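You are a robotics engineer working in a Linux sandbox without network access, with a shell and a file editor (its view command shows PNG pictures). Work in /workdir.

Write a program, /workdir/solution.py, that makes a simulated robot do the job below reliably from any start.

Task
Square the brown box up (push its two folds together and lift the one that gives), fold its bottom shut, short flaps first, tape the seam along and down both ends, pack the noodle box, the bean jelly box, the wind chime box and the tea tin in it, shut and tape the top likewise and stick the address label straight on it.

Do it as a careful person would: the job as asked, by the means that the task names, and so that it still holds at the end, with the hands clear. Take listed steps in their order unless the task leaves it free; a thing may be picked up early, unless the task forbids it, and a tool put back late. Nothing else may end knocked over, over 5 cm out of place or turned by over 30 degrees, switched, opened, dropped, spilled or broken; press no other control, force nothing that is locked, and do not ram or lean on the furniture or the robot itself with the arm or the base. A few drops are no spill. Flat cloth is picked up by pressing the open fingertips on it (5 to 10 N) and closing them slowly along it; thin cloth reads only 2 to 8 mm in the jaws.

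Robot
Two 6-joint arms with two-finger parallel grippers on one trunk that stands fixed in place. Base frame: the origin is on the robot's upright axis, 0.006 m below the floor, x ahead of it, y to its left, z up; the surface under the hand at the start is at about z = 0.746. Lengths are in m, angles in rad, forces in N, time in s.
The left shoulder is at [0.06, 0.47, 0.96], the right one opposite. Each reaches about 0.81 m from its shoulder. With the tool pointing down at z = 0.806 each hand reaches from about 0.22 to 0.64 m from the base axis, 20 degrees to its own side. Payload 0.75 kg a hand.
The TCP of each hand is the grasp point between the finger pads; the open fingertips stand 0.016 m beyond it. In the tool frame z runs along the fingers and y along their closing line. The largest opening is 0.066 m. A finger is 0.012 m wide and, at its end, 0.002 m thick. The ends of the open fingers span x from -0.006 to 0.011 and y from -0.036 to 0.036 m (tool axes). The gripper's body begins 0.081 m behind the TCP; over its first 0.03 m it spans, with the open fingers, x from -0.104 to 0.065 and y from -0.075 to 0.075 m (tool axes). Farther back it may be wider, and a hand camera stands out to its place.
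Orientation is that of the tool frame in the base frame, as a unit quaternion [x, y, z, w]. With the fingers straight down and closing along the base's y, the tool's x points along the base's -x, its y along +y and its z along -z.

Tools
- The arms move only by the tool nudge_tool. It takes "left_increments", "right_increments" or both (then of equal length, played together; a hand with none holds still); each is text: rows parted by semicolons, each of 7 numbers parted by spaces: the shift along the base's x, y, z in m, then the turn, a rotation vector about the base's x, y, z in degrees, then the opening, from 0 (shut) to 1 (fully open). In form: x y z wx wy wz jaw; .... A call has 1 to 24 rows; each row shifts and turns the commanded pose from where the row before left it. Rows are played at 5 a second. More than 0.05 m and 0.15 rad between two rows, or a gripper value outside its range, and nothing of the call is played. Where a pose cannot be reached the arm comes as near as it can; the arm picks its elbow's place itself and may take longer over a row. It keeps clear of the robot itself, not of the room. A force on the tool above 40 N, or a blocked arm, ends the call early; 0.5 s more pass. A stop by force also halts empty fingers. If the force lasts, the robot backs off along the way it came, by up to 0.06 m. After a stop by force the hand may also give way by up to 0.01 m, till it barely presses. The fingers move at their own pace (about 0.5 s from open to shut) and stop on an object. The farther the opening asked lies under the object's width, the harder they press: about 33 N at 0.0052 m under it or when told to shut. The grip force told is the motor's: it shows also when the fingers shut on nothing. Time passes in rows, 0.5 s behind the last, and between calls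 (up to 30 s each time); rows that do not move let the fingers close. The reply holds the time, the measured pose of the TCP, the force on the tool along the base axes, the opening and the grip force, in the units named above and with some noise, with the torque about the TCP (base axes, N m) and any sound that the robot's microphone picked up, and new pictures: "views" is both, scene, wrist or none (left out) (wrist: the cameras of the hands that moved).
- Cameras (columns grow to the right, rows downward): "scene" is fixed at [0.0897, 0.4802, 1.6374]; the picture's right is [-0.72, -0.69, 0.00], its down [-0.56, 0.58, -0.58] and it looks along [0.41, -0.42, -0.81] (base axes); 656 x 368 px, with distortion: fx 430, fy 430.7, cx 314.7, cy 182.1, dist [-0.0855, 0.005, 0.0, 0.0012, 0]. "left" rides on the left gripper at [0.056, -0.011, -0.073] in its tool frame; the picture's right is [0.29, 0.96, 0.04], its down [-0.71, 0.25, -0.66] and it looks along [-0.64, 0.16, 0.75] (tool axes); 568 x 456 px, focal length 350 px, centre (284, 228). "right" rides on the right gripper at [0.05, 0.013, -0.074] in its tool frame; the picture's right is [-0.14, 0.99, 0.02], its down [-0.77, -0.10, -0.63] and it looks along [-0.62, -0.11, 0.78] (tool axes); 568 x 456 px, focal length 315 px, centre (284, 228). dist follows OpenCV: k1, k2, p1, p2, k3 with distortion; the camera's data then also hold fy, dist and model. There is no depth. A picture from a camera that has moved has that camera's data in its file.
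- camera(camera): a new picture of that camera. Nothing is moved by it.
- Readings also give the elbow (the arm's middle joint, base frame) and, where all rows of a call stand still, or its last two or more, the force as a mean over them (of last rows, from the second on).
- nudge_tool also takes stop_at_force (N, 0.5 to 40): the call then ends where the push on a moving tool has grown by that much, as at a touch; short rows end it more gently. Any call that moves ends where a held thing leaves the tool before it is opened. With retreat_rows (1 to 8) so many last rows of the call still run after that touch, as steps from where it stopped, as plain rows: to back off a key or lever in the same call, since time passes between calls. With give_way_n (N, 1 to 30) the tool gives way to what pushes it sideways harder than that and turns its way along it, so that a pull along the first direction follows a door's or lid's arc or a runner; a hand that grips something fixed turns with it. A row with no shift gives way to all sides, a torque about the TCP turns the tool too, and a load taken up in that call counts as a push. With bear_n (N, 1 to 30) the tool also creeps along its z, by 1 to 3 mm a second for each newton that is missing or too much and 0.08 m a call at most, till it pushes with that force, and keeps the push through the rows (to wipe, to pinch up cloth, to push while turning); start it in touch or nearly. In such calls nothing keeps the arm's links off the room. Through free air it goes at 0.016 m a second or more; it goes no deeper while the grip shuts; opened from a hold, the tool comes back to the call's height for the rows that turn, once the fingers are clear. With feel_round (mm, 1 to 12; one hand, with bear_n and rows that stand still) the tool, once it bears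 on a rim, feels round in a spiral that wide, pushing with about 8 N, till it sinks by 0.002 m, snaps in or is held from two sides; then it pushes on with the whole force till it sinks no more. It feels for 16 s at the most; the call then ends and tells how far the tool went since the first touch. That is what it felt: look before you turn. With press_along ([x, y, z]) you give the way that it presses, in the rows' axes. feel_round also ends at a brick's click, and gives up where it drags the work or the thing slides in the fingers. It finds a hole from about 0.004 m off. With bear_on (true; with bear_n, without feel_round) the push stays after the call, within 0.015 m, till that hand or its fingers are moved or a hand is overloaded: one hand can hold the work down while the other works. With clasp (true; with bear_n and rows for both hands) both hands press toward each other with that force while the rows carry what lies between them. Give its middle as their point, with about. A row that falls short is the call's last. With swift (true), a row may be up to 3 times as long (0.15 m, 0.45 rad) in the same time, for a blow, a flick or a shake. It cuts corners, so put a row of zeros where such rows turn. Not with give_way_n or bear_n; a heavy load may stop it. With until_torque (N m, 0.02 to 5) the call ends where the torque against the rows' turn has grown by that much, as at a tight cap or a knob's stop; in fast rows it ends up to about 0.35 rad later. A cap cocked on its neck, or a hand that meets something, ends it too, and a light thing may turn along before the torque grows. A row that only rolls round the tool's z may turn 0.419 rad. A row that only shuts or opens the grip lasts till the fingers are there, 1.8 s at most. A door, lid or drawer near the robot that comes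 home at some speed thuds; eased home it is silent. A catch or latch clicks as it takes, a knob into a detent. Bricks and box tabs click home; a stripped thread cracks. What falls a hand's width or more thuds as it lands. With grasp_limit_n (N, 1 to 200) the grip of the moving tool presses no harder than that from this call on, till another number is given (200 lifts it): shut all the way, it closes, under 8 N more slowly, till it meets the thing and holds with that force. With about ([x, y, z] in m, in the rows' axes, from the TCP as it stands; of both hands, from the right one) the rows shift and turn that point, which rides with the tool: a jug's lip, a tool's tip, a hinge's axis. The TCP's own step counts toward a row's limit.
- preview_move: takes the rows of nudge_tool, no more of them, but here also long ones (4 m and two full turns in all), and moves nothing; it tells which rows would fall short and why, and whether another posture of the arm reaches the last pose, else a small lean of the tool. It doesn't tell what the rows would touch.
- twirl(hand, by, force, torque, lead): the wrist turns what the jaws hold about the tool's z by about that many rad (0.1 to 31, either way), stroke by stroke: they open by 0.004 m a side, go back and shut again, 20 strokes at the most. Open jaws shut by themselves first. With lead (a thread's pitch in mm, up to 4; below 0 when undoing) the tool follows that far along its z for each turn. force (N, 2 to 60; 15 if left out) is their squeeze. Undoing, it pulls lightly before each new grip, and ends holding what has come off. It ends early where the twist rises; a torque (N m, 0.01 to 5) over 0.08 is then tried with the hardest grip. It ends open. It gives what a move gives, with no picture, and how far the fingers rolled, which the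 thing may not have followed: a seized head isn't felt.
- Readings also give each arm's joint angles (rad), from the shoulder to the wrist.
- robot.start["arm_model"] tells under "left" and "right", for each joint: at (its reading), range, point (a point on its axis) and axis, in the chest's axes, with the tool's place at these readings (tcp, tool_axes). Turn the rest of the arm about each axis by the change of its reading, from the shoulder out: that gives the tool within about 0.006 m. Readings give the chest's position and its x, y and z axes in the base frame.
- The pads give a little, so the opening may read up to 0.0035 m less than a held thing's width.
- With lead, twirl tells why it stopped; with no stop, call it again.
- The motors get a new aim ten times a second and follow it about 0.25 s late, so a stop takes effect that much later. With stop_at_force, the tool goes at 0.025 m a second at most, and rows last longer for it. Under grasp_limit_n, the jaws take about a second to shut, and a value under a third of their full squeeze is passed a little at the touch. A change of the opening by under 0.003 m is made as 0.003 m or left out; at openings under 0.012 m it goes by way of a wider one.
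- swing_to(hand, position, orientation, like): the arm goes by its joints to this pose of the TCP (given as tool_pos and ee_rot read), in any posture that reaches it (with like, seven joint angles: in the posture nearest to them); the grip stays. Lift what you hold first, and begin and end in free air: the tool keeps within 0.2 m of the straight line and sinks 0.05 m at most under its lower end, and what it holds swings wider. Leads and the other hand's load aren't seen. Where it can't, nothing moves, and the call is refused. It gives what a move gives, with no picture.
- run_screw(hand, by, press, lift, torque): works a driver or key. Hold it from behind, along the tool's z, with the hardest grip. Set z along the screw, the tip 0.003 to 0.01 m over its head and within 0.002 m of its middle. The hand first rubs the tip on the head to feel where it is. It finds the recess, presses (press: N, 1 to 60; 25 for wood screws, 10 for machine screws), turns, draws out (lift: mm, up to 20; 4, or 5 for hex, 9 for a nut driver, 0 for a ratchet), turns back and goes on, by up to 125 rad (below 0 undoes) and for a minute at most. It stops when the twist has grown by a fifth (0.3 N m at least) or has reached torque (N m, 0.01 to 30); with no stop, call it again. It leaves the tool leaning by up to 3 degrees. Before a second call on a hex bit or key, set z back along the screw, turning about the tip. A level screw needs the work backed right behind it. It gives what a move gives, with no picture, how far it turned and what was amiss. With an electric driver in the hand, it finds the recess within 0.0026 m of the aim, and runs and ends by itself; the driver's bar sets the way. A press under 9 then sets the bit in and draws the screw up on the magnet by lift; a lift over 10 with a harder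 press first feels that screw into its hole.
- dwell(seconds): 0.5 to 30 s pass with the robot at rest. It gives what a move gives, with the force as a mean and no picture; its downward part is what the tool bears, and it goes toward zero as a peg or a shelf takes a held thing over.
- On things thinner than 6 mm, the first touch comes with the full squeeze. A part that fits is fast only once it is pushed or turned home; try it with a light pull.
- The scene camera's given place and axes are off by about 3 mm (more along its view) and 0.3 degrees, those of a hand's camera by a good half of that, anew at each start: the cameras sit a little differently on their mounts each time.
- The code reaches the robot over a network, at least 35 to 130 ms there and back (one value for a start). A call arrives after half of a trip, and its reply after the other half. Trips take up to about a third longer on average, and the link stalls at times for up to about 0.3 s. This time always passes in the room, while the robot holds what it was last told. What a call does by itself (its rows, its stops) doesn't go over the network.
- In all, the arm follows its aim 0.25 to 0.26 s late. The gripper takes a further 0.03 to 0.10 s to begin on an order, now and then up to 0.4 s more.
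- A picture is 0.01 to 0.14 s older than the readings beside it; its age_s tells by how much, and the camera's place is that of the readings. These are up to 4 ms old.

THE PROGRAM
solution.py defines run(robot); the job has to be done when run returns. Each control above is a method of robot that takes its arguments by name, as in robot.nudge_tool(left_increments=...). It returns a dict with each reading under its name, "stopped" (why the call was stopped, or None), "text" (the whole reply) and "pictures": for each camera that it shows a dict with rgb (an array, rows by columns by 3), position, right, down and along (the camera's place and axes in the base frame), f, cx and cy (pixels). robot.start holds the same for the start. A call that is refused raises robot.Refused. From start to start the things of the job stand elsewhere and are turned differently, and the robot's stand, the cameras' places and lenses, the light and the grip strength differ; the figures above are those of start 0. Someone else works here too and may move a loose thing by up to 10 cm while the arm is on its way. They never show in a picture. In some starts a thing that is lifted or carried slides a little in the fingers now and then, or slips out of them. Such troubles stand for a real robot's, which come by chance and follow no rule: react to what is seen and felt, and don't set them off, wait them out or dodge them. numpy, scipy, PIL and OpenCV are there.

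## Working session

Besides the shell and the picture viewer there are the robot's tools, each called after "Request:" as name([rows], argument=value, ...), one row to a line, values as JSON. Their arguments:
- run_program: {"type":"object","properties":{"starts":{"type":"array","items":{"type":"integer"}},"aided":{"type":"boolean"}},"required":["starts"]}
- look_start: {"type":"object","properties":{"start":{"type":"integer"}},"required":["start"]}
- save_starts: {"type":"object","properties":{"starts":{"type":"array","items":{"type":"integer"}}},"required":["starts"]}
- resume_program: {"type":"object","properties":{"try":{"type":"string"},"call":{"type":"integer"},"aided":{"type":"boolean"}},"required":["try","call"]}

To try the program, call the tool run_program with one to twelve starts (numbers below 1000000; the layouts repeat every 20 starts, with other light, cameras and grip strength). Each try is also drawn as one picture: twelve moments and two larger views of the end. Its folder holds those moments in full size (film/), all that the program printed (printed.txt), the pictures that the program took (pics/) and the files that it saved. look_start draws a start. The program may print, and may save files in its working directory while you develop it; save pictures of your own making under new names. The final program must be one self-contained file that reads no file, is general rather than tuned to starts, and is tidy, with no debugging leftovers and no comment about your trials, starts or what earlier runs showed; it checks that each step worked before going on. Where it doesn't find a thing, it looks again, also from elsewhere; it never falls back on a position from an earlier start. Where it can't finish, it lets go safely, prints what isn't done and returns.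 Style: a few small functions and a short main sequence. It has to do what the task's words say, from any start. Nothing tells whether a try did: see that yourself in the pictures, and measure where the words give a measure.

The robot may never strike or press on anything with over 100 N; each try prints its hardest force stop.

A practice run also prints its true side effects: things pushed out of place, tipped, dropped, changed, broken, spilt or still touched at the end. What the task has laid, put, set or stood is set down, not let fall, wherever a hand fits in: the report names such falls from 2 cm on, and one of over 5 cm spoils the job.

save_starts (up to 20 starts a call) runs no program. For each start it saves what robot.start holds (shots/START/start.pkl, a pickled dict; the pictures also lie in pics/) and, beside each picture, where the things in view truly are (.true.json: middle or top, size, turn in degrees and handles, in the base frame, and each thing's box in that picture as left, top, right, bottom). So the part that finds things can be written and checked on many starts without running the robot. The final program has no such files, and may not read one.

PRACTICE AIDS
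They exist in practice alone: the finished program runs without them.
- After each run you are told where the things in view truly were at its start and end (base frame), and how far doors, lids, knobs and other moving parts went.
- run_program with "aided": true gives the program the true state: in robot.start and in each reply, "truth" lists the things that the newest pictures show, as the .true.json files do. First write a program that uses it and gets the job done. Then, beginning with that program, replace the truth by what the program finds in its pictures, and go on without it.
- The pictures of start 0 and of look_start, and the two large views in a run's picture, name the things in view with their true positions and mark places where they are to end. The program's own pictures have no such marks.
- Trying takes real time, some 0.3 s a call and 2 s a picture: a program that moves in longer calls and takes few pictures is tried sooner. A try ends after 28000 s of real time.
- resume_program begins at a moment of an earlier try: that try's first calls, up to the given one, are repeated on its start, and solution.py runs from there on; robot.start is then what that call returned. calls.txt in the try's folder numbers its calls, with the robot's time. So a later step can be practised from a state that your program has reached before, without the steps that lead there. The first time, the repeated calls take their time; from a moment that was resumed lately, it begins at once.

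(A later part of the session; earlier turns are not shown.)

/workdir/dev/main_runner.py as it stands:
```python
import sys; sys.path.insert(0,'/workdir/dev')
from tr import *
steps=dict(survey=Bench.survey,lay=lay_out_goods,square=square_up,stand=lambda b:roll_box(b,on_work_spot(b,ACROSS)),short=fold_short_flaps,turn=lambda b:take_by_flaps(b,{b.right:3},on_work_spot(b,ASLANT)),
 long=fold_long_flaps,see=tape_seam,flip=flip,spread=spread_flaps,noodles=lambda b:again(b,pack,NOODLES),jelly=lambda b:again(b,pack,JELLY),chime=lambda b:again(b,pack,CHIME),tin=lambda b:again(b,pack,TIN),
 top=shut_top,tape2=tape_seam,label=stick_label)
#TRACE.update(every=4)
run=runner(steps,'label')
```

```bash
cd /workdir && cat src/h_tape.py src/i_label.py; cat mk.sh; cat dev/tr.py
```

```text
# ---------------------------------------------------------------- taping

DOWN_ENDS = 0.049  # how far the roller goes down each end
CANT = 0.035  # of the roller on the ends, which keeps the gun's side plate off the card


def way_to_lift(bench, gun):
    """The way down to the gun's handle and up again. Held flat, the gun would sag in the fingers, so its nose trails on the table."""
    def way_of(opening, spin, pitch):
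        way = []
        for tilt in (0, 12, 24, 36, 48):
            move = nose @ turn(np.cross(Z, outward), tilt) @ inv(nose)
            lowest = min(block.corners[:, 2].min() for block in gun.moved(move).blocks())
            T = raised(move @ grasp(hold_on(gun, spin), pitch), gun.T[2, 3] - lowest)
            way.append(shift(-outward * max(norm(apply(T, -HAND * Z) - arm.shoulder) - 0.45, 0) * ramp(tilt, 0, 30)) @ T)
        return [raised(way[0], ABOVE)] + way + [raised(way[-1], 0.05)]

    arm, nose = bench.right, pose((gun.T @ ROLLER.T)[:3, 3])
    outward = unit((hold_on(gun, 0)[:3, 3] - arm.shoulder) * (1, 1, 0))
    return arm.choose(way_of, bench.loose(GUN), opening=[0.04], spin=GUN.spins, pitch=[0])


def held_out(q, bend):
    """A posture in which the hand points level and the gun cannot sag, with the wrist rolled as in q."""
    return vec(0.3, -0.1, 1.6, -1.4, bend, q[5])


def check_gun(bench):
    """See how the gun sits in the fingers, since it may have slid or sagged in them."""
    def held(values):
        return gun.moved(TIP @ slight(values) @ inv(grasp(hold_on(gun, 180), 0) @ TIP))

    arm, gun, view = bench.right, bench.things[GUN], bench.snap(bench.right)
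    neck = view.cover([span(arm.at @ TIP, (-0.007, -0.02, -0.024), (0.015, 0.02, 0.021)).corners]) > 0
    result = max((fit([view], lambda values: held(values).moved(arm.at).body(), vec(0.003, 0, 0, 0, sag, 0),
                      vec(0.008, 0.001, 0.002, 0.01, 0.1, 0.03), GUN.colour, [neck], (40, 20, 10, 5, 3))
                  for sag in (0, -0.2, -0.45)), key=lambda result: result.share)
    if result.share < 0.4:
        raise Missed("the tape gun does not sit well in the fingers")
    arm.carry(held(result.values * (1, 0, 1, 0, 1, 0)))


def take_gun(bench):
    arm, plan = bench.right, way_to_lift(bench, bench.find(GUN))
    take(bench, arm, GUN, plan)
    bench.go(arm, *plan.way[2:], speed=0.06)
    for bend in (1.6, -0.6):
        bench.travel(arm, held_out(arm.goal, bend), [])
    check_gun(bench)
    return bench.things[GUN]


def put_gun(bench, gun):
    arm, plan = bench.right, way_to_lift(bench, gun)
    q = arm.follow(plan.way, plan.q)[-1]
    bench.reach(arm, plan._replace(q=held_out(q, -0.6), cost=0))
    for posture in (held_out(q, 1.6), q):
        bench.travel(arm, posture, [])
    bench.go(arm, *(raised(T, 0.008) for T in plan.way[:0:-1]), plan.way[1], speed=0.06)
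    release(bench, arm, plan.way[1], plan.opening)
    bench.go(arm, plan.way[0])


def hold_beside_seam(bench):
    """Move the left hand from astride the seam to the edge of the box, where the gun can pass it."""
    def way_of(opening, bearing, lean):
        T = tip_at(box.T @ level(-0.01, 0.066, TOP + 0.002, bearing), (0, 0, 0), (-sin(lean), 0, -cos(lean)), -Y)
        return [raised(T, 0.025), T]

    arm, box = bench.left, bench.box
    lane = span(box.T, (-0.4, -0.2, 0), (0.2, 0.045, 0.4))
    plan = arm.choose(way_of, [lane], opening=[0], bearing=(135, 125, 145, 115), lean=(42, 50, 58))
    bench.go(arm, raised(arm.at, 0.025), speed=0.06)
    arm.opening = plan.opening
    bench.travel(arm, plan.q, bench.carton())
    hold_down(bench, plan.way[1])


def twist_under(torque, squeeze):
    """How far the gun's handle turns between the fingers, which it pries apart."""
    twists = np.arange(20)
    return np.interp(torque, squeeze * (0.025 + 0.022 * sin(twists)) / cos(twists) ** 2, twists)


def run_tape(bench):
    """Roll the tape up the far end, along the seam and down the near end, and part it there."""
    def on_box(x, z, side, lean, force, gap=0.0):
        """The tool pose, the push and the roller's place in the tool frame. The side is 0 on the far end and 90 on top."""
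        outward = vec(cos(side), 0, sin(side))
        middle = vec(x, 0, TOP + z) + (ROLLER.size[0] / 2 + gap) * outward
        roller = box.T @ pointing(middle, -Y - CANT * cos(side) * X, X) @ turn(Z, lean)
        twist = twist_under(0.172 * force * (side == 0), arm.squeeze)
        T = roller @ inv(arm.held.T @ ROLLER.T) @ TIP @ turn(Z, twist) @ inv(TIP)
        return T, -force * box.T[:3, :3] @ outward, (inv(T) @ roller)[:3, 3]

    def roll(stages):
        """Go through the stages, and lead on where the tape's drag keeps the roller from the last one."""
        (T, _, point), (before, _, start) = on_box(*stages[-1]), on_box(*stages[-2])
        ahead, lead = unit(apply(T, point) - apply(before, start)), 0.0
        while lead < 0.025:
            bench.go(arm, *(shift(lead * ahead) @ arm.pressing(*on_box(*stage)) for stage in stages), speed=0.03)
            lag = (apply(T, point) - apply(arm.at, point)) @ ahead
            if lag < 0.005:
                return
            lead, stages = lead + lag, stages[-1:]
        raise Trouble("the tape gun is stuck")

    def up(lean):
        return [[(END, 0.05, 0, lean, 0, 0.03), (END, -DOWN_ENDS, 0, lean, 0, 0.02), (END, -DOWN_ENDS, 0, lean, 0, 0.008)],
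                [(END, z, 0, lean, 4.5) for z in np.linspace(-DOWN_ENDS, -0.005, 3)],
                [(END, 0, 0, lean, 0), (END, 0.022, 0, lean, 0)]]

    arm, box = bench.right, bench.box
    onto = [[(END, 0, 90, 2, 0, 0.005), (END - 0.007, 0, 90, 2, 0, 0.005)], [(END - 0.007, 0, 90, 2, 9), (0.075, 0, 90, 0, 11)]]
    along = [[(0.03, 0, 90, 3, 11), (-0.03, 0, 90, 12, 11), (-0.075, 0, 90, 24, 10), (0.006 - END, 0, 90, 36, 8)],
             [(0.002 - END, 0, 90, 45, 1), (-END, 0, 135, 52, 0, 0.005), (-END, -0.019, 180, 57, 0, 0.006)],
             [(-END, -0.019, 180, 57, 6), (-END, 0.002 - DOWN_ENDS, 180, 52, 6)],
             [(-END, -DOWN_ENDS, 180, 50, 0), (-END, -0.04, 180, 42, 0, 0.02), (-END, 0.07, 180, 30, 0, 0.05)]]
    bench.grip([arm], 0, 24)
    plan = arm.choose(lambda opening, lean: [arm.pressing(*on_box(*stage)) for stage in sum(up(lean) + onto + along, [])],
                      bench.room(), opening=[0], lean=(-3, -10, -20))
    bench.reach(arm, plan)
    for part in (up(plan.choice["lean"]), onto):
        check_gun(bench)
        for stages in part:
            roll(stages)
        bench.grip([arm], 0)
    hold_beside_seam(bench)
    for stages in along:
        roll(stages)


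def is_taped(bench):
    """Whether tape is seen all along the seam and well down both ends."""
    def share(views, points):
        grid = apply(box.T, [points + y * Y for y in (-0.045, -0.008, 0.008, 0.045)])
        colours = np.log([sample(np.where(view.hidden()[..., None], np.nan, cv2.blur(view.rgb, (3, 3))), view.project(grid)) + 9
                          for view in views])
        contrast = np.linalg.norm(colours[:, [1, 2]].mean(1) - colours[:, [0, 3]].mean(1), axis=2)
        print(np.fmax.reduce(contrast).round(2))
        return np.mean(np.fmax.reduce(contrast) > 0.09)

    box, shares, views = bench.find_box(), [], []
    for arm, side in zip(bench.arms, (-20, 55)):
        end = vec(arm.sign * END, 0, TOP)
        views.append(bench.look(arm, apply(box.T, end * 0.6), side, 40, 0.32))
        shares.append(share(views[-1:], np.linspace(end - 0.014 * Z, end - 0.04 * Z, 8)))
    return min(*shares, share(views, np.linspace((-0.105, 0, TOP), (0.105, 0, TOP), 22))) > 0.93


def tape_seam(bench):
    gun = take_gun(bench)
    run_tape(bench)
    bench.go(bench.left, raised(bench.left.at, 0.04))
    bench.left.busy = False
    put_gun(bench, gun.moved(inv(bench.pushed_aside)).lying())
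    bench.pushed_aside = BASE
    if not is_taped(bench):
        raise Trouble("the tape does not lie all along the seam")


# ---------------------------------------------------------------- the label

LABEL_PLACE = level(0, -0.039, TOP, -90)  # on the near flap, along the seam, as the leaflet shows


def on_label(sheet, y, z, pitch, spin):
    """The left hand at the near end of a label, with one finger over it and one under it."""
    return tip_at(sheet, (0, y, z), (0, cos(pitch), -sin(pitch)), spin * Z)


def take_label(bench):
    def way_of(opening, pitch, spin):
        sheet = bench.things[LABEL].T @ SHEET.T
        return [on_label(sheet, y, z, pitch, spin) for y, z in ((-0.08, 0.075), (-0.075, 0.01), (-0.043, -0.002), (-0.06, 0.02), (-0.1, 0.11))]

    arm = bench.left
    bench.find(LABEL)
    plan = arm.choose(way_of, bench.room() + bench.carton() + bench.loose(LABEL), opening=[0.033], pitch=(25, 32, 40), spin=(1, -1))
    bench.reach(arm, plan)
    bench.go(arm, plan.way[1])
    bench.settle(arm)
    bench.go(arm, plan.way[2], speed=0.04)
    bench.grip([arm], 0)
    bench.go(arm, *plan.way[3:], speed=0.05)
    return plan.choice["spin"]


def label_error(bench, place, slope):
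    """How the label lies against its place, with its far end on the box and its near end raised by about that slope."""
    def sheet(values):
        far_end = shift(SHEET.size * Y / 2)
        return [SHEET._replace(T=place @ level(*values[:2], 0.01 * sin(slope), values[2]) @ far_end @ turn(X, -values[3]) @ inv(far_end))]

    for side in (15, -15):
        view = bench.look(bench.right, place[:3, 3], side, 60, 0.3)
        result = fit([view], sheet, vec(0, 0, 0, slope), vec(0.012, 0.012, 10, 0.1 + slope / 10), LABEL.colour, [view.hidden()],
                     (40, 20, 10, 5, 3))
        if result.share > 0.35:
            return level(*result.values[:2], 0, result.values[2])
    raise Missed("the label is not seen over the box")


def offer_label(bench, place):
    """Bring the label's far end down on its place. The result gives the hand's pose at a point along the label."""
    def hand(y, z):
        return on_label(aim, y, z, 30, spin)

    arm, spin, aim = bench.left, take_label(bench), place
    stages = (-0.05, 0.13), (-0.021, 0.07), (-0.023, 0.055), (-0.03, 0.04), (-0.035, 0.025)
    bench.reach(arm, arm.choose(lambda opening: [hand(*stage) for stage in stages], [], opening=[0]))
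    for _ in range(3):
        bench.go(arm, *(hand(*stage) for stage in stages[1:]), speed=0.04)
        error = label_error(bench, place, 18)
        if max(np.abs(vec(*error[:2, 3], yaw_of(error))) / (0.005, 0.012, 2)) < 1:
            return hand
        bench.go(arm, hand(*stages[1]), speed=0.04)
        aim = aim @ inv(error)
    raise Trouble("the label does not come straight")


def stick_label(bench):
    """Hold the label's far end down, draw the fingers off its near end, and press it on all over."""
    def dab(x, y):
        T = tip_at(place, (x, y, 0), (-sin(30), 0, -cos(30)), -Y)
        return [raised(T, 0.012), T, right.pressing(T, -7 * Z)]

    left, right = bench.arms
    place = bench.box.T @ LABEL_PLACE
    hand = again(bench, offer_label, place)
    above, *down = dab(0, 0.04)
    bench.reach(right, right.choose(lambda opening: [raised(above, 0.05), *down], [], opening=[0]))
    bench.go(right, *down, speed=0.04)
    bench.grip([left], 0.013)
    bench.go(left, hand(-0.047, 0.027), hand(-0.072, 0.03), hand(-0.14, 0.09), speed=0.04)
    for y, x in itertools.product(np.linspace(0.044, -0.044, 5), (-0.02, 0.02)):
        bench.go(right, raised(right.at, 0.01), *dab(x, y), speed=0.05)
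    bench.go(right, raised(right.at, 0.05))
    if abs(yaw_of(label_error(bench, bench.find_box().T @ LABEL_PLACE, 0))) > 5:
        raise Trouble("the label is not straight")


#!/bin/bash
# mk.sh LASTSTEP 'extra python' : writes solution.py
cd /workdir; { head -n -1 dev/main_runner.py; echo "import tr"; echo "$2"; echo "run=runner(steps,'${1:-label}')"; } > solution.py
"""Wraps the program's functions so that they log against the truth."""
import sys,time; sys.path.insert(0,'/workdir/dev')
import lab; from lab import *
TRUE={'noodle box':('noodle box',90,180),'bean jelly box':('bean jelly box',90,180),'wind chime box':('wind chime box',0,90),'tea tin':('tea tin',0,1e-3),'tape gun':('red tape gun',0,360),'address label':('address label',0,360)}
def wrapm(owner,name):
    def deco(f):
        old=getattr(owner,name); setattr(owner,name,lambda *a,**k:f(old,*a,**k))
    return deco
def off(b,t):
    n,dy,per=TRUE[t.kind.name]; tr=b.robot.truth.get(n)
    return f"{n.split()[-2]} {np.r_[(t.T[:2,3]-tr['centre'][:2])*1e3,wrap(yaw_of(t.T)-tr['yaw']-dy,per)].round().astype(int)}" if tr else n
def short(c): return ' '.join(f"{k[:4]}={v:.3g}" if np.isscalar(v) else '' for k,v in (c or {}).items())
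LAST={}
lab.print=lambda *a,**k: print(*a,**k) if k else log('  >',*[np.round(x,4) if isinstance(x,(float,np.ndarray)) else x for x in a])
@wrapm(lab,'fit')
def _(old,views,blocks_of,guess,doubt,colour,hidden,*a,**k):
    r=old(views,blocks_of,guess,doubt,colour,hidden,*a,**k); LAST.setdefault('fits',[]).append((r,views,blocks_of(r.values),hidden)); return r
def keep(b,tag):
    F=LAST.pop('fits',[])
    if F: r,views,blocks,hidden=max(F,key=lambda f:f[0].share); dump((r,[strip(v) for v in views],blocks,b),'fit_%03d_%s.pkl'%(b.robot.n,tag))
    return [int(f[0].share*100) for f in F]
def strip(v):
    w=View.__new__(View); w.__dict__={k:x for k,x in v.__dict__.items() if k not in('rgb','tint','lightness')}; return w
@wrapm(Bench,'locate')
def _(old,b,kind,views,near=None):
    LAST.pop('fits',0); t,s=old(b,kind,views,near); log('  locate',off(b,t),'%.2f'%s,'near' if near else '')
    if near or s<.6: keep(b,kind.name.split()[-2])
    return t,s
@wrapm(Bench,'calibrate')
def _(old,b,views):
    r=old(b,views); from data import true_flatbox
    if b.robot.truth: log('  cal',((r.values[:4]-true_flatbox(b.robot.truth))*(1e3,1e3,1e3,1)).round(1),'%.2f'%r.share)
    dump(([strip(v) for v in views],b,b.robot.truth),'scan.pkl'); keep(b,'cal'); return r
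@wrapm(Bench,'find_box')
def _(old,b,*a,**k):
    LAST.pop('fits',0); before=b.box
    try: return old(b,*a,**k)
    finally:
        s=f"  box {keep(b,'box')} moved {((b.box.T-before.T)[:2,3]*1e3).round()} {wrap(yaw_of(b.box.T)-yaw_of(before.T)):.0f} c={b.box.corner:.0f} {b.box.upper.round().astype(int)}"
        if b.robot.truth:
            T,c=true_box(b.robot); s+=f" err {((b.box.T-T)[:3,3]*1e3).round()} {wrap(yaw_of(b.box.T)-yaw_of(T),180):.1f} "+flaps_txt(b.robot.truth)
        log(s)
def flaps_txt(T):
    g=lambda n:'%.0f'%T[n]['now'] if n in T else '?'
    return 'c='+g('brown box left wall')+''.join(f" {e[0]}["+' '.join(g(f'brown box {w} {e} flap') for w in('right','back','left','front'))+']' for e in('bottom','top'))
@wrapm(Motion,'call')
def _(old,m,control,arms=(),**k):
    try: return old(m,control,arms,**k)
    except Trouble as e: log('  !',m.robot.n,str(e)[:150]); raise
def runner(steps,last=None):
    @guard
    def run(robot):
        if robot.start['clock']<.01:
            spy=Spy(robot); spy.truth={t['name']:t for t in robot.start.get('truth',[])}; b=Bench(spy); todo=list(steps)
        else: b,name=load(robot); todo=list(steps)[list(steps).index(name)+1:]
        for name in todo:
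            steps[name](b); save(b,name)
            if name==last: break
    return run
@wrapm(Bench,'reach')
def _(old,b,arm,plan):
    if plan.cost>float(os.environ.get('MIN',.7)) or VERBOSE and plan.cost and plan.way and len(plan.way)>1: log(f'  plan {arm.name} {plan.cost:.2f}',short(plan.choice),why(b,arm,plan))
    return old(b,arm,plan)
VERBOSE=False
def why(b,arm,plan):
    if plan.q is None or not plan.way or plan.cost<.3: return ''
    Q=list(itertools.accumulate(plan.way[1:], lambda near, T: arm.ik(T, near), initial=plan.q)); k=int(np.argmax([arm.strain(q) for q in Q]))
    G=[clearance(arm.hand_points(T,plan.opening),b.room()+[k for k in b.loose() if min(k.gaps(np.array([apply(W,TIP[:3,3]) for W in plan.way])))>0]) for T in plan.way]
    C=[clearance(apply(T,(lambda p:p[p[:,2]<-.03])(hand_skin(round(plan.opening,3)))),b.carton()) for T in plan.way]
    return f"(card {min(C)*1e3:.0f}@{np.argmin(C)} strain {arm.strain(Q[k]):.2f}@{k}/{len(Q)} d={norm(arm.links(Q[k])[1]-arm.shoulder):.3f} q={Q[k].round(1)}; gap {min(G)*1e3:.0f}@{np.argmin(G)})"
@wrapm(Bench,'refine')
def _(old,b,thing,views,*a):
    if a: LAST.pop('fits',0)
    t,s=old(b,thing,views,*a)
    if a: log('  close',off(b,t),'z%.0f'%((t.T[2,3]-b.robot.truth.get(TRUE[t.kind.name][0],{}).get('foot_top_z',[0])[0])*1e3),keep(b,'close'),'change',((t.T-thing.T)[:2,3]*1e3).round(1))
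    return t,s
@wrapm(lab,'set_aside')
def _(old,b,kind,points):
    T=b.things[kind].T; log('  set aside',kind.name); old(b,kind,points); log('  by',(b.things[kind].T-T)[:2,3])
@wrapm(lab,'bring_to_hand')
def _(old,b,k,r):
    log('  bring',k.name[:9],b.things[k].T[:2,3].round(2)); old(b,k,r); log('  to',b.things[k].T[:2,3].round(2))
@wrapm(lab,'check_gun')
def _(old,b):
    LAST.pop('fits',0)
    try: old(b)
    finally:
        if 'fits' in LAST:
            r=max((f[0] for f in LAST['fits']),key=lambda r:r.share); log('  hold',keep(b,'hold'),(r.values*([1e3]*3+[57.3]*3)).round(1))
TRACE={}   # every, cams, upto: split slow moves and log after each part
def tipof(a,T=BASE): return (apply(inv(T)@a.at,TIP[:3,3])*1e3).round().astype(int)
@wrapm(Motion,'move')
def _(old,m,ways,speed=.1):
    n=len(next(iter(ways.values())))
    if not TRACE or speed>=.1: return old(m,ways,speed)
    k=TRACE.get('every',1)
    for i in range(0,n,k):
        old(m,{a:w[i:i+k] for a,w in ways.items()},speed); r=m.call('dwell',seconds=.5)
        T,c=true_box(m.robot,TRACE.get('cams',('scene',)))
        if 'show' in TRACE: log(f'   {min(i+k,n)}/{n} #{m.robot.n}',TRACE['show'](m,T,c,r))
        else: log(f'   {min(i+k,n)}/{n} #{m.robot.n}',flaps_txt(m.robot.truth),T[:3,3].round(3),'%.0f'%yaw_of(T),T[2,:3].round(2),*[f"{a.name[0]}{err(a).round().astype(int)}{np.round(r[a.name+'_contact_force']).astype(int)}" for a in ways])
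        TRACE['upto']=TRACE.get('upto',99)-1
        if TRACE['upto']<=0: raise Trouble('trace over')
def show_tape(m,T,c,r):
    T=T@turn(X,180*(T[2,2]<0)); R=m.right; t=m.robot.truth['red tape gun']; H=R.at@inv(grasp(hold_on(Thing(GUN,BASE,GUN.size),180),0)); v=np.subtract(t['centre'],t['handles'][0])@H[:3,:3]
    tw=np.degrees(np.arctan2(v[1],v[0]))-9.5; dr=np.degrees(v[2]/.095); G=pose(t['centre'],H[:3,:3])@turn(Y,-dr)@turn(Z,tw); P=apply(inv(T)@G,ROLLER.T[:3,3]-(0,0,.029))
    M=apply(inv(m.box.T)@R.at@R.held.T,ROLLER.T[:3,3]); sl=apply(inv(H),apply(G,GUN.hold(0)-(0,0,.029))+(m.box.T-T)[:3,3])-GUN.hold(0)
    I=lambda v:np.round(np.multiply(v,1e3)).astype(int)
    return f"rol {I(P-(0,0,TOP))} mod {I(M-P)} slid {I(sl)} tw {tw:.0f} dr {dr:.0f} tilt {t['tilt']} w {R.width*1e3:.1f} tq {np.dot(r['right_torque'],R.at[:3,2]):.2f} box {I((T-m.box.T)[:2,3])}"
class Done(Exception): pass
def until_prepared(f):
    def step(b):
        old=lab.prepare
        def new(*a,**k): old(*a,**k); raise Done
        lab.prepare=new
        try: f(b)
        except Done: pass
        finally: lab.prepare=old
    return step
def show_fold(m,T,c,r):
    I=lambda v:np.round(np.multiply(v,1e3),1); z=m.robot.truth['noodle box']['foot_top_z'][0]; F=apply(T,[s*vec(.115+.08*cos(c),.08*sin(c),0) for s in(-1,1)]); G=turn(Z,-yaw_of(T))[:3,:3]
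    return f"c={c:.1f} fold {F[0,:2].round(3)} z {I(F[:,2]-z)} tips-fold "+' '.join(f"{I(G@(apply(a.at,(-.002,0,.016))-f))} e{err(a).round()}" for a,f in zip(m.arms,F))+f" F {[round(r[a.name+'_contact_force'][1]) for a in m.arms]} tilt {T[2,2]:.2f}"
Motion.heard=[]; Bench.pushed_aside=BASE; Arm.busy=False; Arm.held=None
@wrapm(lab,'label_error')
def _(old,b,place,slope):
    LAST.pop('fits',0); E=BASE
    try: E=old(b,place,slope); return E
    finally:
        s=f"  label {keep(b,'label')} {(E[:2,3]*1e3).round()} {yaw_of(E):.1f}"
        if b.robot.truth:
            T,c=true_box(b.robot); T=T@turn(X,180*(T[2,2]<0)); t=b.robot.truth['address label']
            s+=f" true {(apply(inv(T@LABEL_PLACE),t['centre'])*1e3).round()} {wrap(t['yaw']-yaw_of(T@LABEL_PLACE)):.1f} tilt {t['tilt']} {t['foot_top_z']}"
        log(s)
def after_prepare(nth=1,**opts):
    old=lab.prepare; n=[0]
    def new(*a,**k):
        TRACE.clear(); r=old(*a,**k); n[0]+=1
        if n[0]>=nth: TRACE.update(opts)
        return r
    lab.prepare=new
```

```bash
cd /workdir && cat dev/lab.py dev/dry.py dry.sh logs.sh tl.sh st.sh dev/ed.py; ls; ls dev
```

```text
"""Development helpers: loads src/*.py into this namespace, logs, truth."""
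import glob, pickle, sys, traceback
for _f in sorted(glob.glob('/workdir/src/*.py')):
    exec(compile(open(_f).read(), _f, 'exec'))
np.set_printoptions(precision=3, suppress=True, linewidth=200)
_log = None; DRY = False
def log(*a):
    global _log
    if _log is None: _log = open('log.txt', 'a')
    print(*a, file=_log, flush=True)
STD = ('clock','left_','right_','chest','left joints','right joints')
class Spy:
    """Counts calls and logs anything unusual in replies."""
    def __init__(s, robot, n=0): s._r = robot; s.n = n; s.start = robot.start; s.Refused = robot.Refused; s.truth = {}
    def __getattr__(s, name):
        def call(**kw):
            s.n += 1
            r = getattr(s._r, name)(**kw)
            extra = [l for l in r['text'].split('\n') if not l.startswith(STD+('stops so far',)) and l != 'taken']
            if 'left_torque' in r: print(s.n,r['clock'],*[v for a in('left','right') for k in('_joint angles','_contact_force','_torque') for v in r[a+k]],file=open('readings.txt','a'))
            if extra: log('  #', s.n, *extra)
            if r['pictures'] and 'truth' in r: s.fresh = {t['name']: t for t in r['truth']}; s.truth.update(s.fresh)
            return r
        return call
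def box_state(spy, cams=('scene',)):
    T = {}
    for c in cams: spy.camera(camera=c); T.update(spy.fresh)
    s = ' '.join(''.join(w[0] for w in n.split()[2:]) + '=%.0f' % t['now'] for n, t in sorted(T.items(), key=lambda k: k[0].split()[::-1]) if 'now' in t)
    b = T.get('brown box'); i = T.get('brown box inside')
    return f"[{spy.n}] {s} | " + (f"{b['centre']} {b['yaw']} {b['tilt']}" if b else '') + (f" in {i['top']} {i['yaw']}" if i else '')
def err(arm): return ((arm.at - arm.aim)[:3, 3] * 1000).round(1)
def ortho(v, T, xr, yr, res=0.0004, grid=0.02):
    """Picture resampled on the xy plane of pose T, x to the right and y up, with a grid."""
    xs = np.arange(*xr, res); ys = np.arange(*yr, res)[::-1]
    G = np.stack([*np.meshgrid(xs, ys), np.zeros((len(ys), len(xs)))], -1)
    im = np.nan_to_num(v.sample(v.project(apply(T, G)))).astype(np.uint8)[..., ::-1].copy()
    if grid:
        o = im.copy()
        for g in np.arange(np.ceil(xr[0]/grid), xr[1]/grid) * grid:
            c = int((g - xr[0]) / res); cv2.line(o, (c, 0), (c, len(ys)), (0, 255, 0) if abs(g) > 1e-6 else (0, 0, 255))
        for g in np.arange(np.ceil(yr[0]/grid), yr[1]/grid) * grid:
            r = int((ys[0] - g) / res); cv2.line(o, (0, r), (len(xs), r), (0, 255, 0) if abs(g) > 1e-6 else (0, 0, 255))
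        im = cv2.addWeighted(im, 0.7, o, 0.3, 0)
        for g in np.arange(np.ceil(xr[0]/grid), xr[1]/grid) * grid: cv2.putText(im, '%d' % round(g*1000), (int((g - xr[0]) / res) + 1, 10), 0, 0.35, (0, 0, 255))
        for g in np.arange(np.ceil(yr[0]/grid), yr[1]/grid) * grid: cv2.putText(im, '%d' % round(g*1000), (1, int((ys[0] - g) / res) - 1), 0, 0.35, (0, 0, 255))
    return im
import os
KINDS={k.name:k for k in (NOODLES,JELLY,CHIME,TIN,GUN,LABEL)}
class _P(pickle.Pickler):
    def persistent_id(s,o): return o.name if isinstance(o,Kind) else 'robot' if isinstance(o,Spy) else None
def unpickle(f,spy=None):
    u=pickle.Unpickler(open(f,'rb')); u.persistent_load=lambda n:KINDS.get(n,spy); return u.load()
def dump(o,f): _P(open(f,'wb')).dump(o)
def save(b, name):
    """Checkpoint: resume with resume_program(try, call=n)."""
    spy = b.robot; r = b.call('dwell',seconds=0.5)
    print(name, os.path.basename(os.getcwd()), spy.n, key(r), file=open('/workdir/ckpt/index.txt', 'a'))
    dump((b, spy.n, spy.truth, name), '/workdir/ckpt/%s.pkl' % key(r))
    log('CKPT', name, os.path.basename(os.getcwd()), spy.n, 't=%.0f'%r['clock'])
def key(r): return '%.1f_%.4f_%.4f_%.4f' % (r['clock'], sum(r['left_tool_pos']), sum(r['right_tool_pos']), sum(r['left_joint angles'])+sum(r['right_joint angles']))
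def load(robot):
    k = vec(*map(float, key(robot.start).split('_')))
    f = min(glob.glob('/workdir/ckpt/*.pkl'), key=lambda f: norm((vec(*map(float, os.path.basename(f)[:-4].split('_'))) - k) * (0.0001, 1, 1, .3)))
    spy=Spy(robot); b, spy.n, spy.truth, name = unpickle(f,spy)
    if norm(k-vec(*map(float, os.path.basename(f)[:-4].split('_'))))>.01: log('loaded', f, key(robot.start))
    for a in b.arms: a.read(robot.start)
    return b, name
def guard(f):
    def run(robot):
        try: f(robot)
        except Exception as e: log('FAIL',repr(e)[:200],'>'.join(f'{x.name}:{x.lineno}' for x in traceback.extract_tb(e.__traceback__) if '/src/' in x.filename or not isinstance(e,Trouble)))
    return run
def thing(spy,name):
    t=spy.truth.get(name,{}); return {k:t[k] for k in ('centre','yaw','tilt','handles','size') if k in t}
ROLLER0=vec(.1415,-.0505,.029)
def true_gun_in_hand(spy,R):
    """tool pose in the gun frame"""
    spy.camera(camera='right'); t=spy.truth['red tape gun']; c,h=apply(inv(R.at),[t['centre'],t['handles'][0]])
    x=unit((c-h)*(1,0,1)); T=pose((c[0],0.017,c[2]),np.column_stack([x,Y,np.cross(x,Y)]))@shift(0,0,-.029)
    return inv(T)
def true_flat(spy,name,cam='scene'):
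    spy.camera(camera=cam); t=spy.truth[name]; return level(*t['centre'][:2],t['foot_top_z'][0],t['yaw'])
def true_box(spy,cams=('scene',)):
    """frame: x left->right wall, y front->back, z toward the bottom flaps; returns T, a"""
    T={}
    for c in dict.fromkeys(cams+('left','right')):
        if c in cams or sum('brown box' in n for n in T)<5: spy.camera(camera=c); T.update(spy.fresh)
    if sum('brown box' in n for n in T)<3: return BASE,np.nan
    walls={k:T['brown box %s wall'%k] for k in ('left','right','back') if 'brown box %s wall'%k in T}
    a=np.mean([180-w['now'] if k=='back' else w['now'] for k,w in walls.items()]) if walls else 90
    s=vec(cos(a),sin(a),0); n=vec(sin(a),-cos(a),0)
    mid={'front':-.08*s-.002*Y,'back':.08*s+.002*Y,'left':-.115*X-.002*n,'right':.115*X+.002*n}
    P=[(mid['front'],T['brown box']['centre'])] if 'brown box' in T else []
    P+=[(mid[k],w['centre']) for k,w in walls.items()]
    for k in mid:
        for e,sg in (('bottom',1),('top',-1)):
            f=T.get(f'brown box {k} {e} flap')
            if f: P.append((mid[k]+sg*Z*(.0505 if k in('front','back') else .0465),f['pivot']))
    A,Bm=np.array(P).transpose(1,0,2); Rm=Rotation.align_vectors(Bm-Bm.mean(0),A-A.mean(0))[0].as_matrix()
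    return pose(Bm.mean(0)-Rm@A.mean(0),Rm),a
def ptxt(T): return f"{T[:3,3].round(3)} yaw {yaw_of(T):.1f} up {T[2,:3].round(2)}"
def ckpt(name,run):
    k=[l.split()[3] for l in open('/workdir/ckpt/index.txt') if l.split()[:2]==[name,run]][-1]
    b,n,truth,_=unpickle('/workdir/ckpt/%s.pkl'%k); b.truth=truth; return b
"""Kinematics-only run with true places: python3 dev/dry.py first last [layouts]"""
import sys,os,time; sys.path.insert(0,'/workdir/dev'); sys.path.insert(0,'/workdir')
os.makedirs('/workdir/tmp/dry',exist_ok=True); os.chdir('/workdir/tmp/dry')
import lab; from data import *
import solution, tr; tr.TRACE.clear()
tr.log=lambda *a: OUT.append(' '.join(map(str,a)).strip()); tr.VERBOSE='-v' in sys.argv; args=[a for a in sys.argv[1:] if a!='-v']
class Fake:
    class Refused(Exception): pass
    def __init__(s,start): s.start=start; s.state=dict(start); s.t=0; s.n=0; s.truth={}
    def out(s,dt):
        s.t+=dt; s.n+=1
        for a in s.b.arms:
            s.state[a.name+'_joint angles']=np.insert(a.wanted,2,0); s.state[a.name+'_gripper_width']=a.opening; s.state[a.name+'_grasp_force']=22
            if a.opening==0:
                for t in s.b.things.values():
                    if norm(apply(t.T,t.kind.hold(t.size) if t.kind is not LABEL else (0,0,9))-apply(a.aim,TIP[:3,3]))<.035: s.state[a.name+'_gripper_width']=t.blocks()[-1].size[1]
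                if a.cargo: s.state[a.name+'_gripper_width']=a.width
        return dict(s.state,text='',stopped=None)
    def swing_to(s,**k): return s.out(2)
    def nudge_tool(s,**k): return s.out(.6+max(v.count(';')+1 for v in k.values() if isinstance(v,str))/5)
    def dwell(s,seconds): return s.out(seconds)
Bench.snap=lambda b,arm=None: None
Bench.locate=lambda b,kind,views,near=None:(b.things[kind],1)
Bench.refine=lambda b,t,*a:(t,1)
def fb(b,**k):
    for a in b.free_arms():
        b.look(a,b.box.T[:3,3],0,45,.38)
    return b.box
Bench.find_box=fb
if os.path.exists('/workdir/dev/dry_more.py'): exec(open('/workdir/dev/dry_more.py').read())
names=list(solution.steps); QUIET=[]
CACHE=args[0][0]=='+'; args[0]=args[0].lstrip('+')
if ':' in args[0]: first,args[0]=args[0].split(':'); QUIET=names[:names.index(first)]
if 'square' in QUIET: solution.steps['square']=lambda b: setattr(b,'box',lying_carton(*(apply(b.box.T,(.1,0,0))[:2]*(0,1)+(work_spot(b)[0],0)),b.table[2,3],yaw_of(b.box.T),90))
for s,T in layouts():
    if args[1:] and str(s) not in args[1:]: continue
    OUT=[]; f=Fake(pickle.load(open(f'/workdir/shots/{s}/start.pkl','rb'))); b=f.b=Bench(f); p=true_flatbox(T); t0=time.time()
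    b.box=lying_carton(*p,2); b.table=shift(np.clip(p[0]-.16,.235,.325),0,p[2])
    T.setdefault('red tape gun',dict(centre=[p[0]+.04,-.44],yaw=10,size=[0,0,0]))
    for n,(k,dy) in TRUE.items(): b.things[k]=Thing(k,level(*T[n]['centre'][:2],p[2],T[n]['yaw']+dy),vec(*T[n]['size'])[[1,0,2] if dy else [0,1,2]] if len(k.size) else vec())
    b.homes=dict(b.things)
    for a in b.arms: b.swing(a,PARKED)
    try:
        if CACHE: name='load'; b,f.state=unpickle(f'{s}_{QUIET[-1]}.pkl'); b.robot=f; f.b=b
        for name in names[len(QUIET) if CACHE else 1:names.index(args[0])+1]:
            k=len(OUT); solution.steps[name](b)
            b.robot=None; dump((b,{k:v for k,v in f.state.items() if k!='pictures'}),f'{s}_{name}.pkl'); b.robot=f
            if len(OUT)>k: OUT.insert(k,f'[{name}]')
            OUT[:]=[o for o in OUT if not o.startswith('>')]
            if name in QUIET and name!='lay': del OUT[k:]
    except Exception as e: OUT.append(f'FAIL [{name}] {e} @'+'>'.join(x.name for x in traceback.extract_tb(e.__traceback__) if '/src/' in x.filename))
    print(s,'t=%.0f cpu=%.0f'%(f.t,time.time()-t0),' | '.join(OUT),flush=True)
#!/bin/bash
# all layouts on two processors
cd /workdir; export OMP_NUM_THREADS=1 OPENBLAS_NUM_THREADS=1
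python3 dev/dry.py "$@" 0 1 2 3 4 5 6 7 8 9 > tmp/d0.txt 2>&1 & python3 dev/dry.py "$@" 10 11 12 13 14 15 16 17 18 19 > tmp/d1.txt 2>&1; wait; cat tmp/d0.txt tmp/d1.txt | sed 's/ q=\[[^]]*\];//g; s/plan //g; s/open=0.0/o/g; s/ d=0.[0-9]*//g; s/t=[0-9]* cpu=//; s/ | /|/g; s/strain/s/g; s/gap 30@0//g; s/card 30@0//g; s/the \([a-z]*\) hand has no room or no reach//' | cut -c1-${W:-400}
#!/bin/bash
# logs of the newest run (all starts)
cd /workdir; N=${1:-$(ls runs | tail -1 | cut -c1-3)}; for d in runs/${N}_*; do echo "== $(basename $d)"; cat $d/log.txt; done
./logs.sh $1 | tr -s ' ' | sed 's/\[ /[/g' | awk '/# [0-9]* heard/{sub(/.*heard: /,""); h=h" "$0; next} {print $0 (h?" <"h">":""); h=""}' | cut -c1-${W:-170}
#!/bin/bash
# status of each start in a run
cd /workdir; N=${1:-$(ls runs | tail -1 | cut -c1-3)}
for d in $(ls -dv runs/${N}_*); do echo "== $(basename $d) $(grep CKPT $d/log.txt | tail -1 | cut -d' ' -f2,4,5) $(grep -o 'heard.*' $d/log.txt | grep -o '[a-z]*' | grep -v 'heard\|rip' | sort | uniq -c | tr -s ' \n' ' ') !$(grep -c '^  !' $d/log.txt)"
grep -q FAIL $d/log.txt && tail -${T:-3} $d/log.txt | grep -v CKPT | tr -s ' ' | cut -c1-${W:-230}; done
def edit(p,*pairs):
    import glob; p=p if '/' in p else glob.glob('/workdir/src/'+p+'*.py')[0]
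    s=open(p).read()
    for a,b in zip(pairs[::2],pairs[1::2]):
        if isinstance(a,tuple): i=s.index(a[0]); j=s.index(a[1],i) if a[1] else len(s); s=s[:i]+b+s[j:]; continue
        assert s.count(a)==1,(s.count(a),a)
        s=s.replace(a,b)
    open(p,'w').write(s)
ckpt
dev
dry.sh
last.sh
logs.sh
mk.sh
old
pics
runs
shots
show.sh
solution.py
src
st.sh
start0
tl.sh
tmp
__pycache__
data.py
dry.py
dry_more.py
ed.py
lab.py
layouts.py
main_runner.py
mont.py
peek.py
rd.py
showfit.py
tape_trace.py
topview.py
tr.py
```

```bash
cd /workdir; cat dev/main_runner.py; cat dev/dry_more.py; du -sh runs
```

```text
import sys; sys.path.insert(0,'/workdir/dev')
from tr import *
steps=dict(survey=Bench.survey,lay=lay_out_goods,square=square_up,stand=lambda b:roll_box(b,on_work_spot(b,ACROSS)),short=fold_short_flaps,turn=lambda b:take_by_flaps(b,{b.right:3},on_work_spot(b,ASLANT)),
 long=fold_long_flaps,see=tape_seam,flip=flip,spread=spread_flaps,noodles=lambda b:again(b,pack,NOODLES),jelly=lambda b:again(b,pack,JELLY),chime=lambda b:again(b,pack,CHIME),tin=lambda b:again(b,pack,TIN),
 top=shut_top,tape2=tape_seam,label=stick_label)
#TRACE.update(every=4)
run=runner(steps,'label')
_hd=lab.hold_down
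def hd(b,T):
    try: _hd(b,T)
    except Trouble as e:
        if 'level' not in str(e): raise
lab.hold_down=hd
lab.check_gun=lambda b:None

_play=Motion.play; NEAR={}
def play(m,paths,**k):
    if any(a.busy for a in m.arms) or len(paths)==2 or norm(m.left.aim[:3,3]-m.right.aim[:3,3])<.35:
        n=max(map(len,paths.values()))
        for i in range(0,n,2):
            ql,qr=(paths[a][min(i,len(paths[a])-1)] if a in paths else a.goal for a in m.arms)
            g=clearance(m.left.hand_points(m.left.fk(ql),m.left.opening),m.right.blocks(qr))
            if g<NEAR.get('g',.018): NEAR.update(g=g,at='>'.join(x.name+':%d'%x.lineno for x in traceback.extract_stack() if '/src/' in x.filename and 'b_arm' not in x.filename)+' %d/%d'%(i,n))
    _play(m,paths,**k)
    if NEAR: OUT.append('HANDS %.0f %s'%(NEAR['g']*1e3,NEAR['at'])); NEAR.clear()
Motion.play=play
if os.environ.get('NP'): Arm.pressing=lambda a,T,*k:T
lab.is_taped=lambda b:b.find_box()
if os.environ.get('TAB'):
    _ch=Arm.choose
    def ch(a,way_of,blocks,touched=(),br=(),**R):
        p=_ch(a,way_of,blocks,touched,br,**R); key=os.environ['TAB']
        if key in R and p.cost>float(os.environ.get('MIN',1)):
            for v in R[key]:
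                q=_ch(a,way_of,blocks,touched,br,**{**R,key:[v]})
                if q.q is None: print(v,'inf'); continue
                P=hand_skin(round(q.opening,3)); P=P[P[:,2]<-.03]
                print(v,'%.2f'%q.cost,tr.short(q.choice),'strain',np.round([min(map(a.strain,a.postures(T))) for T in q.way],1),'gap',[int(1e3*clearance(a.hand_points(T,q.opening),blocks)) for T in q.way],'touch',[int(1e3*clearance(apply(T,P),touched)) for T in q.way])
        return p
    Arm.choose=ch
lab.label_error=lambda b,place,slope:(b.look(b.right,place[:3,3],15,60,.3),BASE)[1]
2.6G	runs
```

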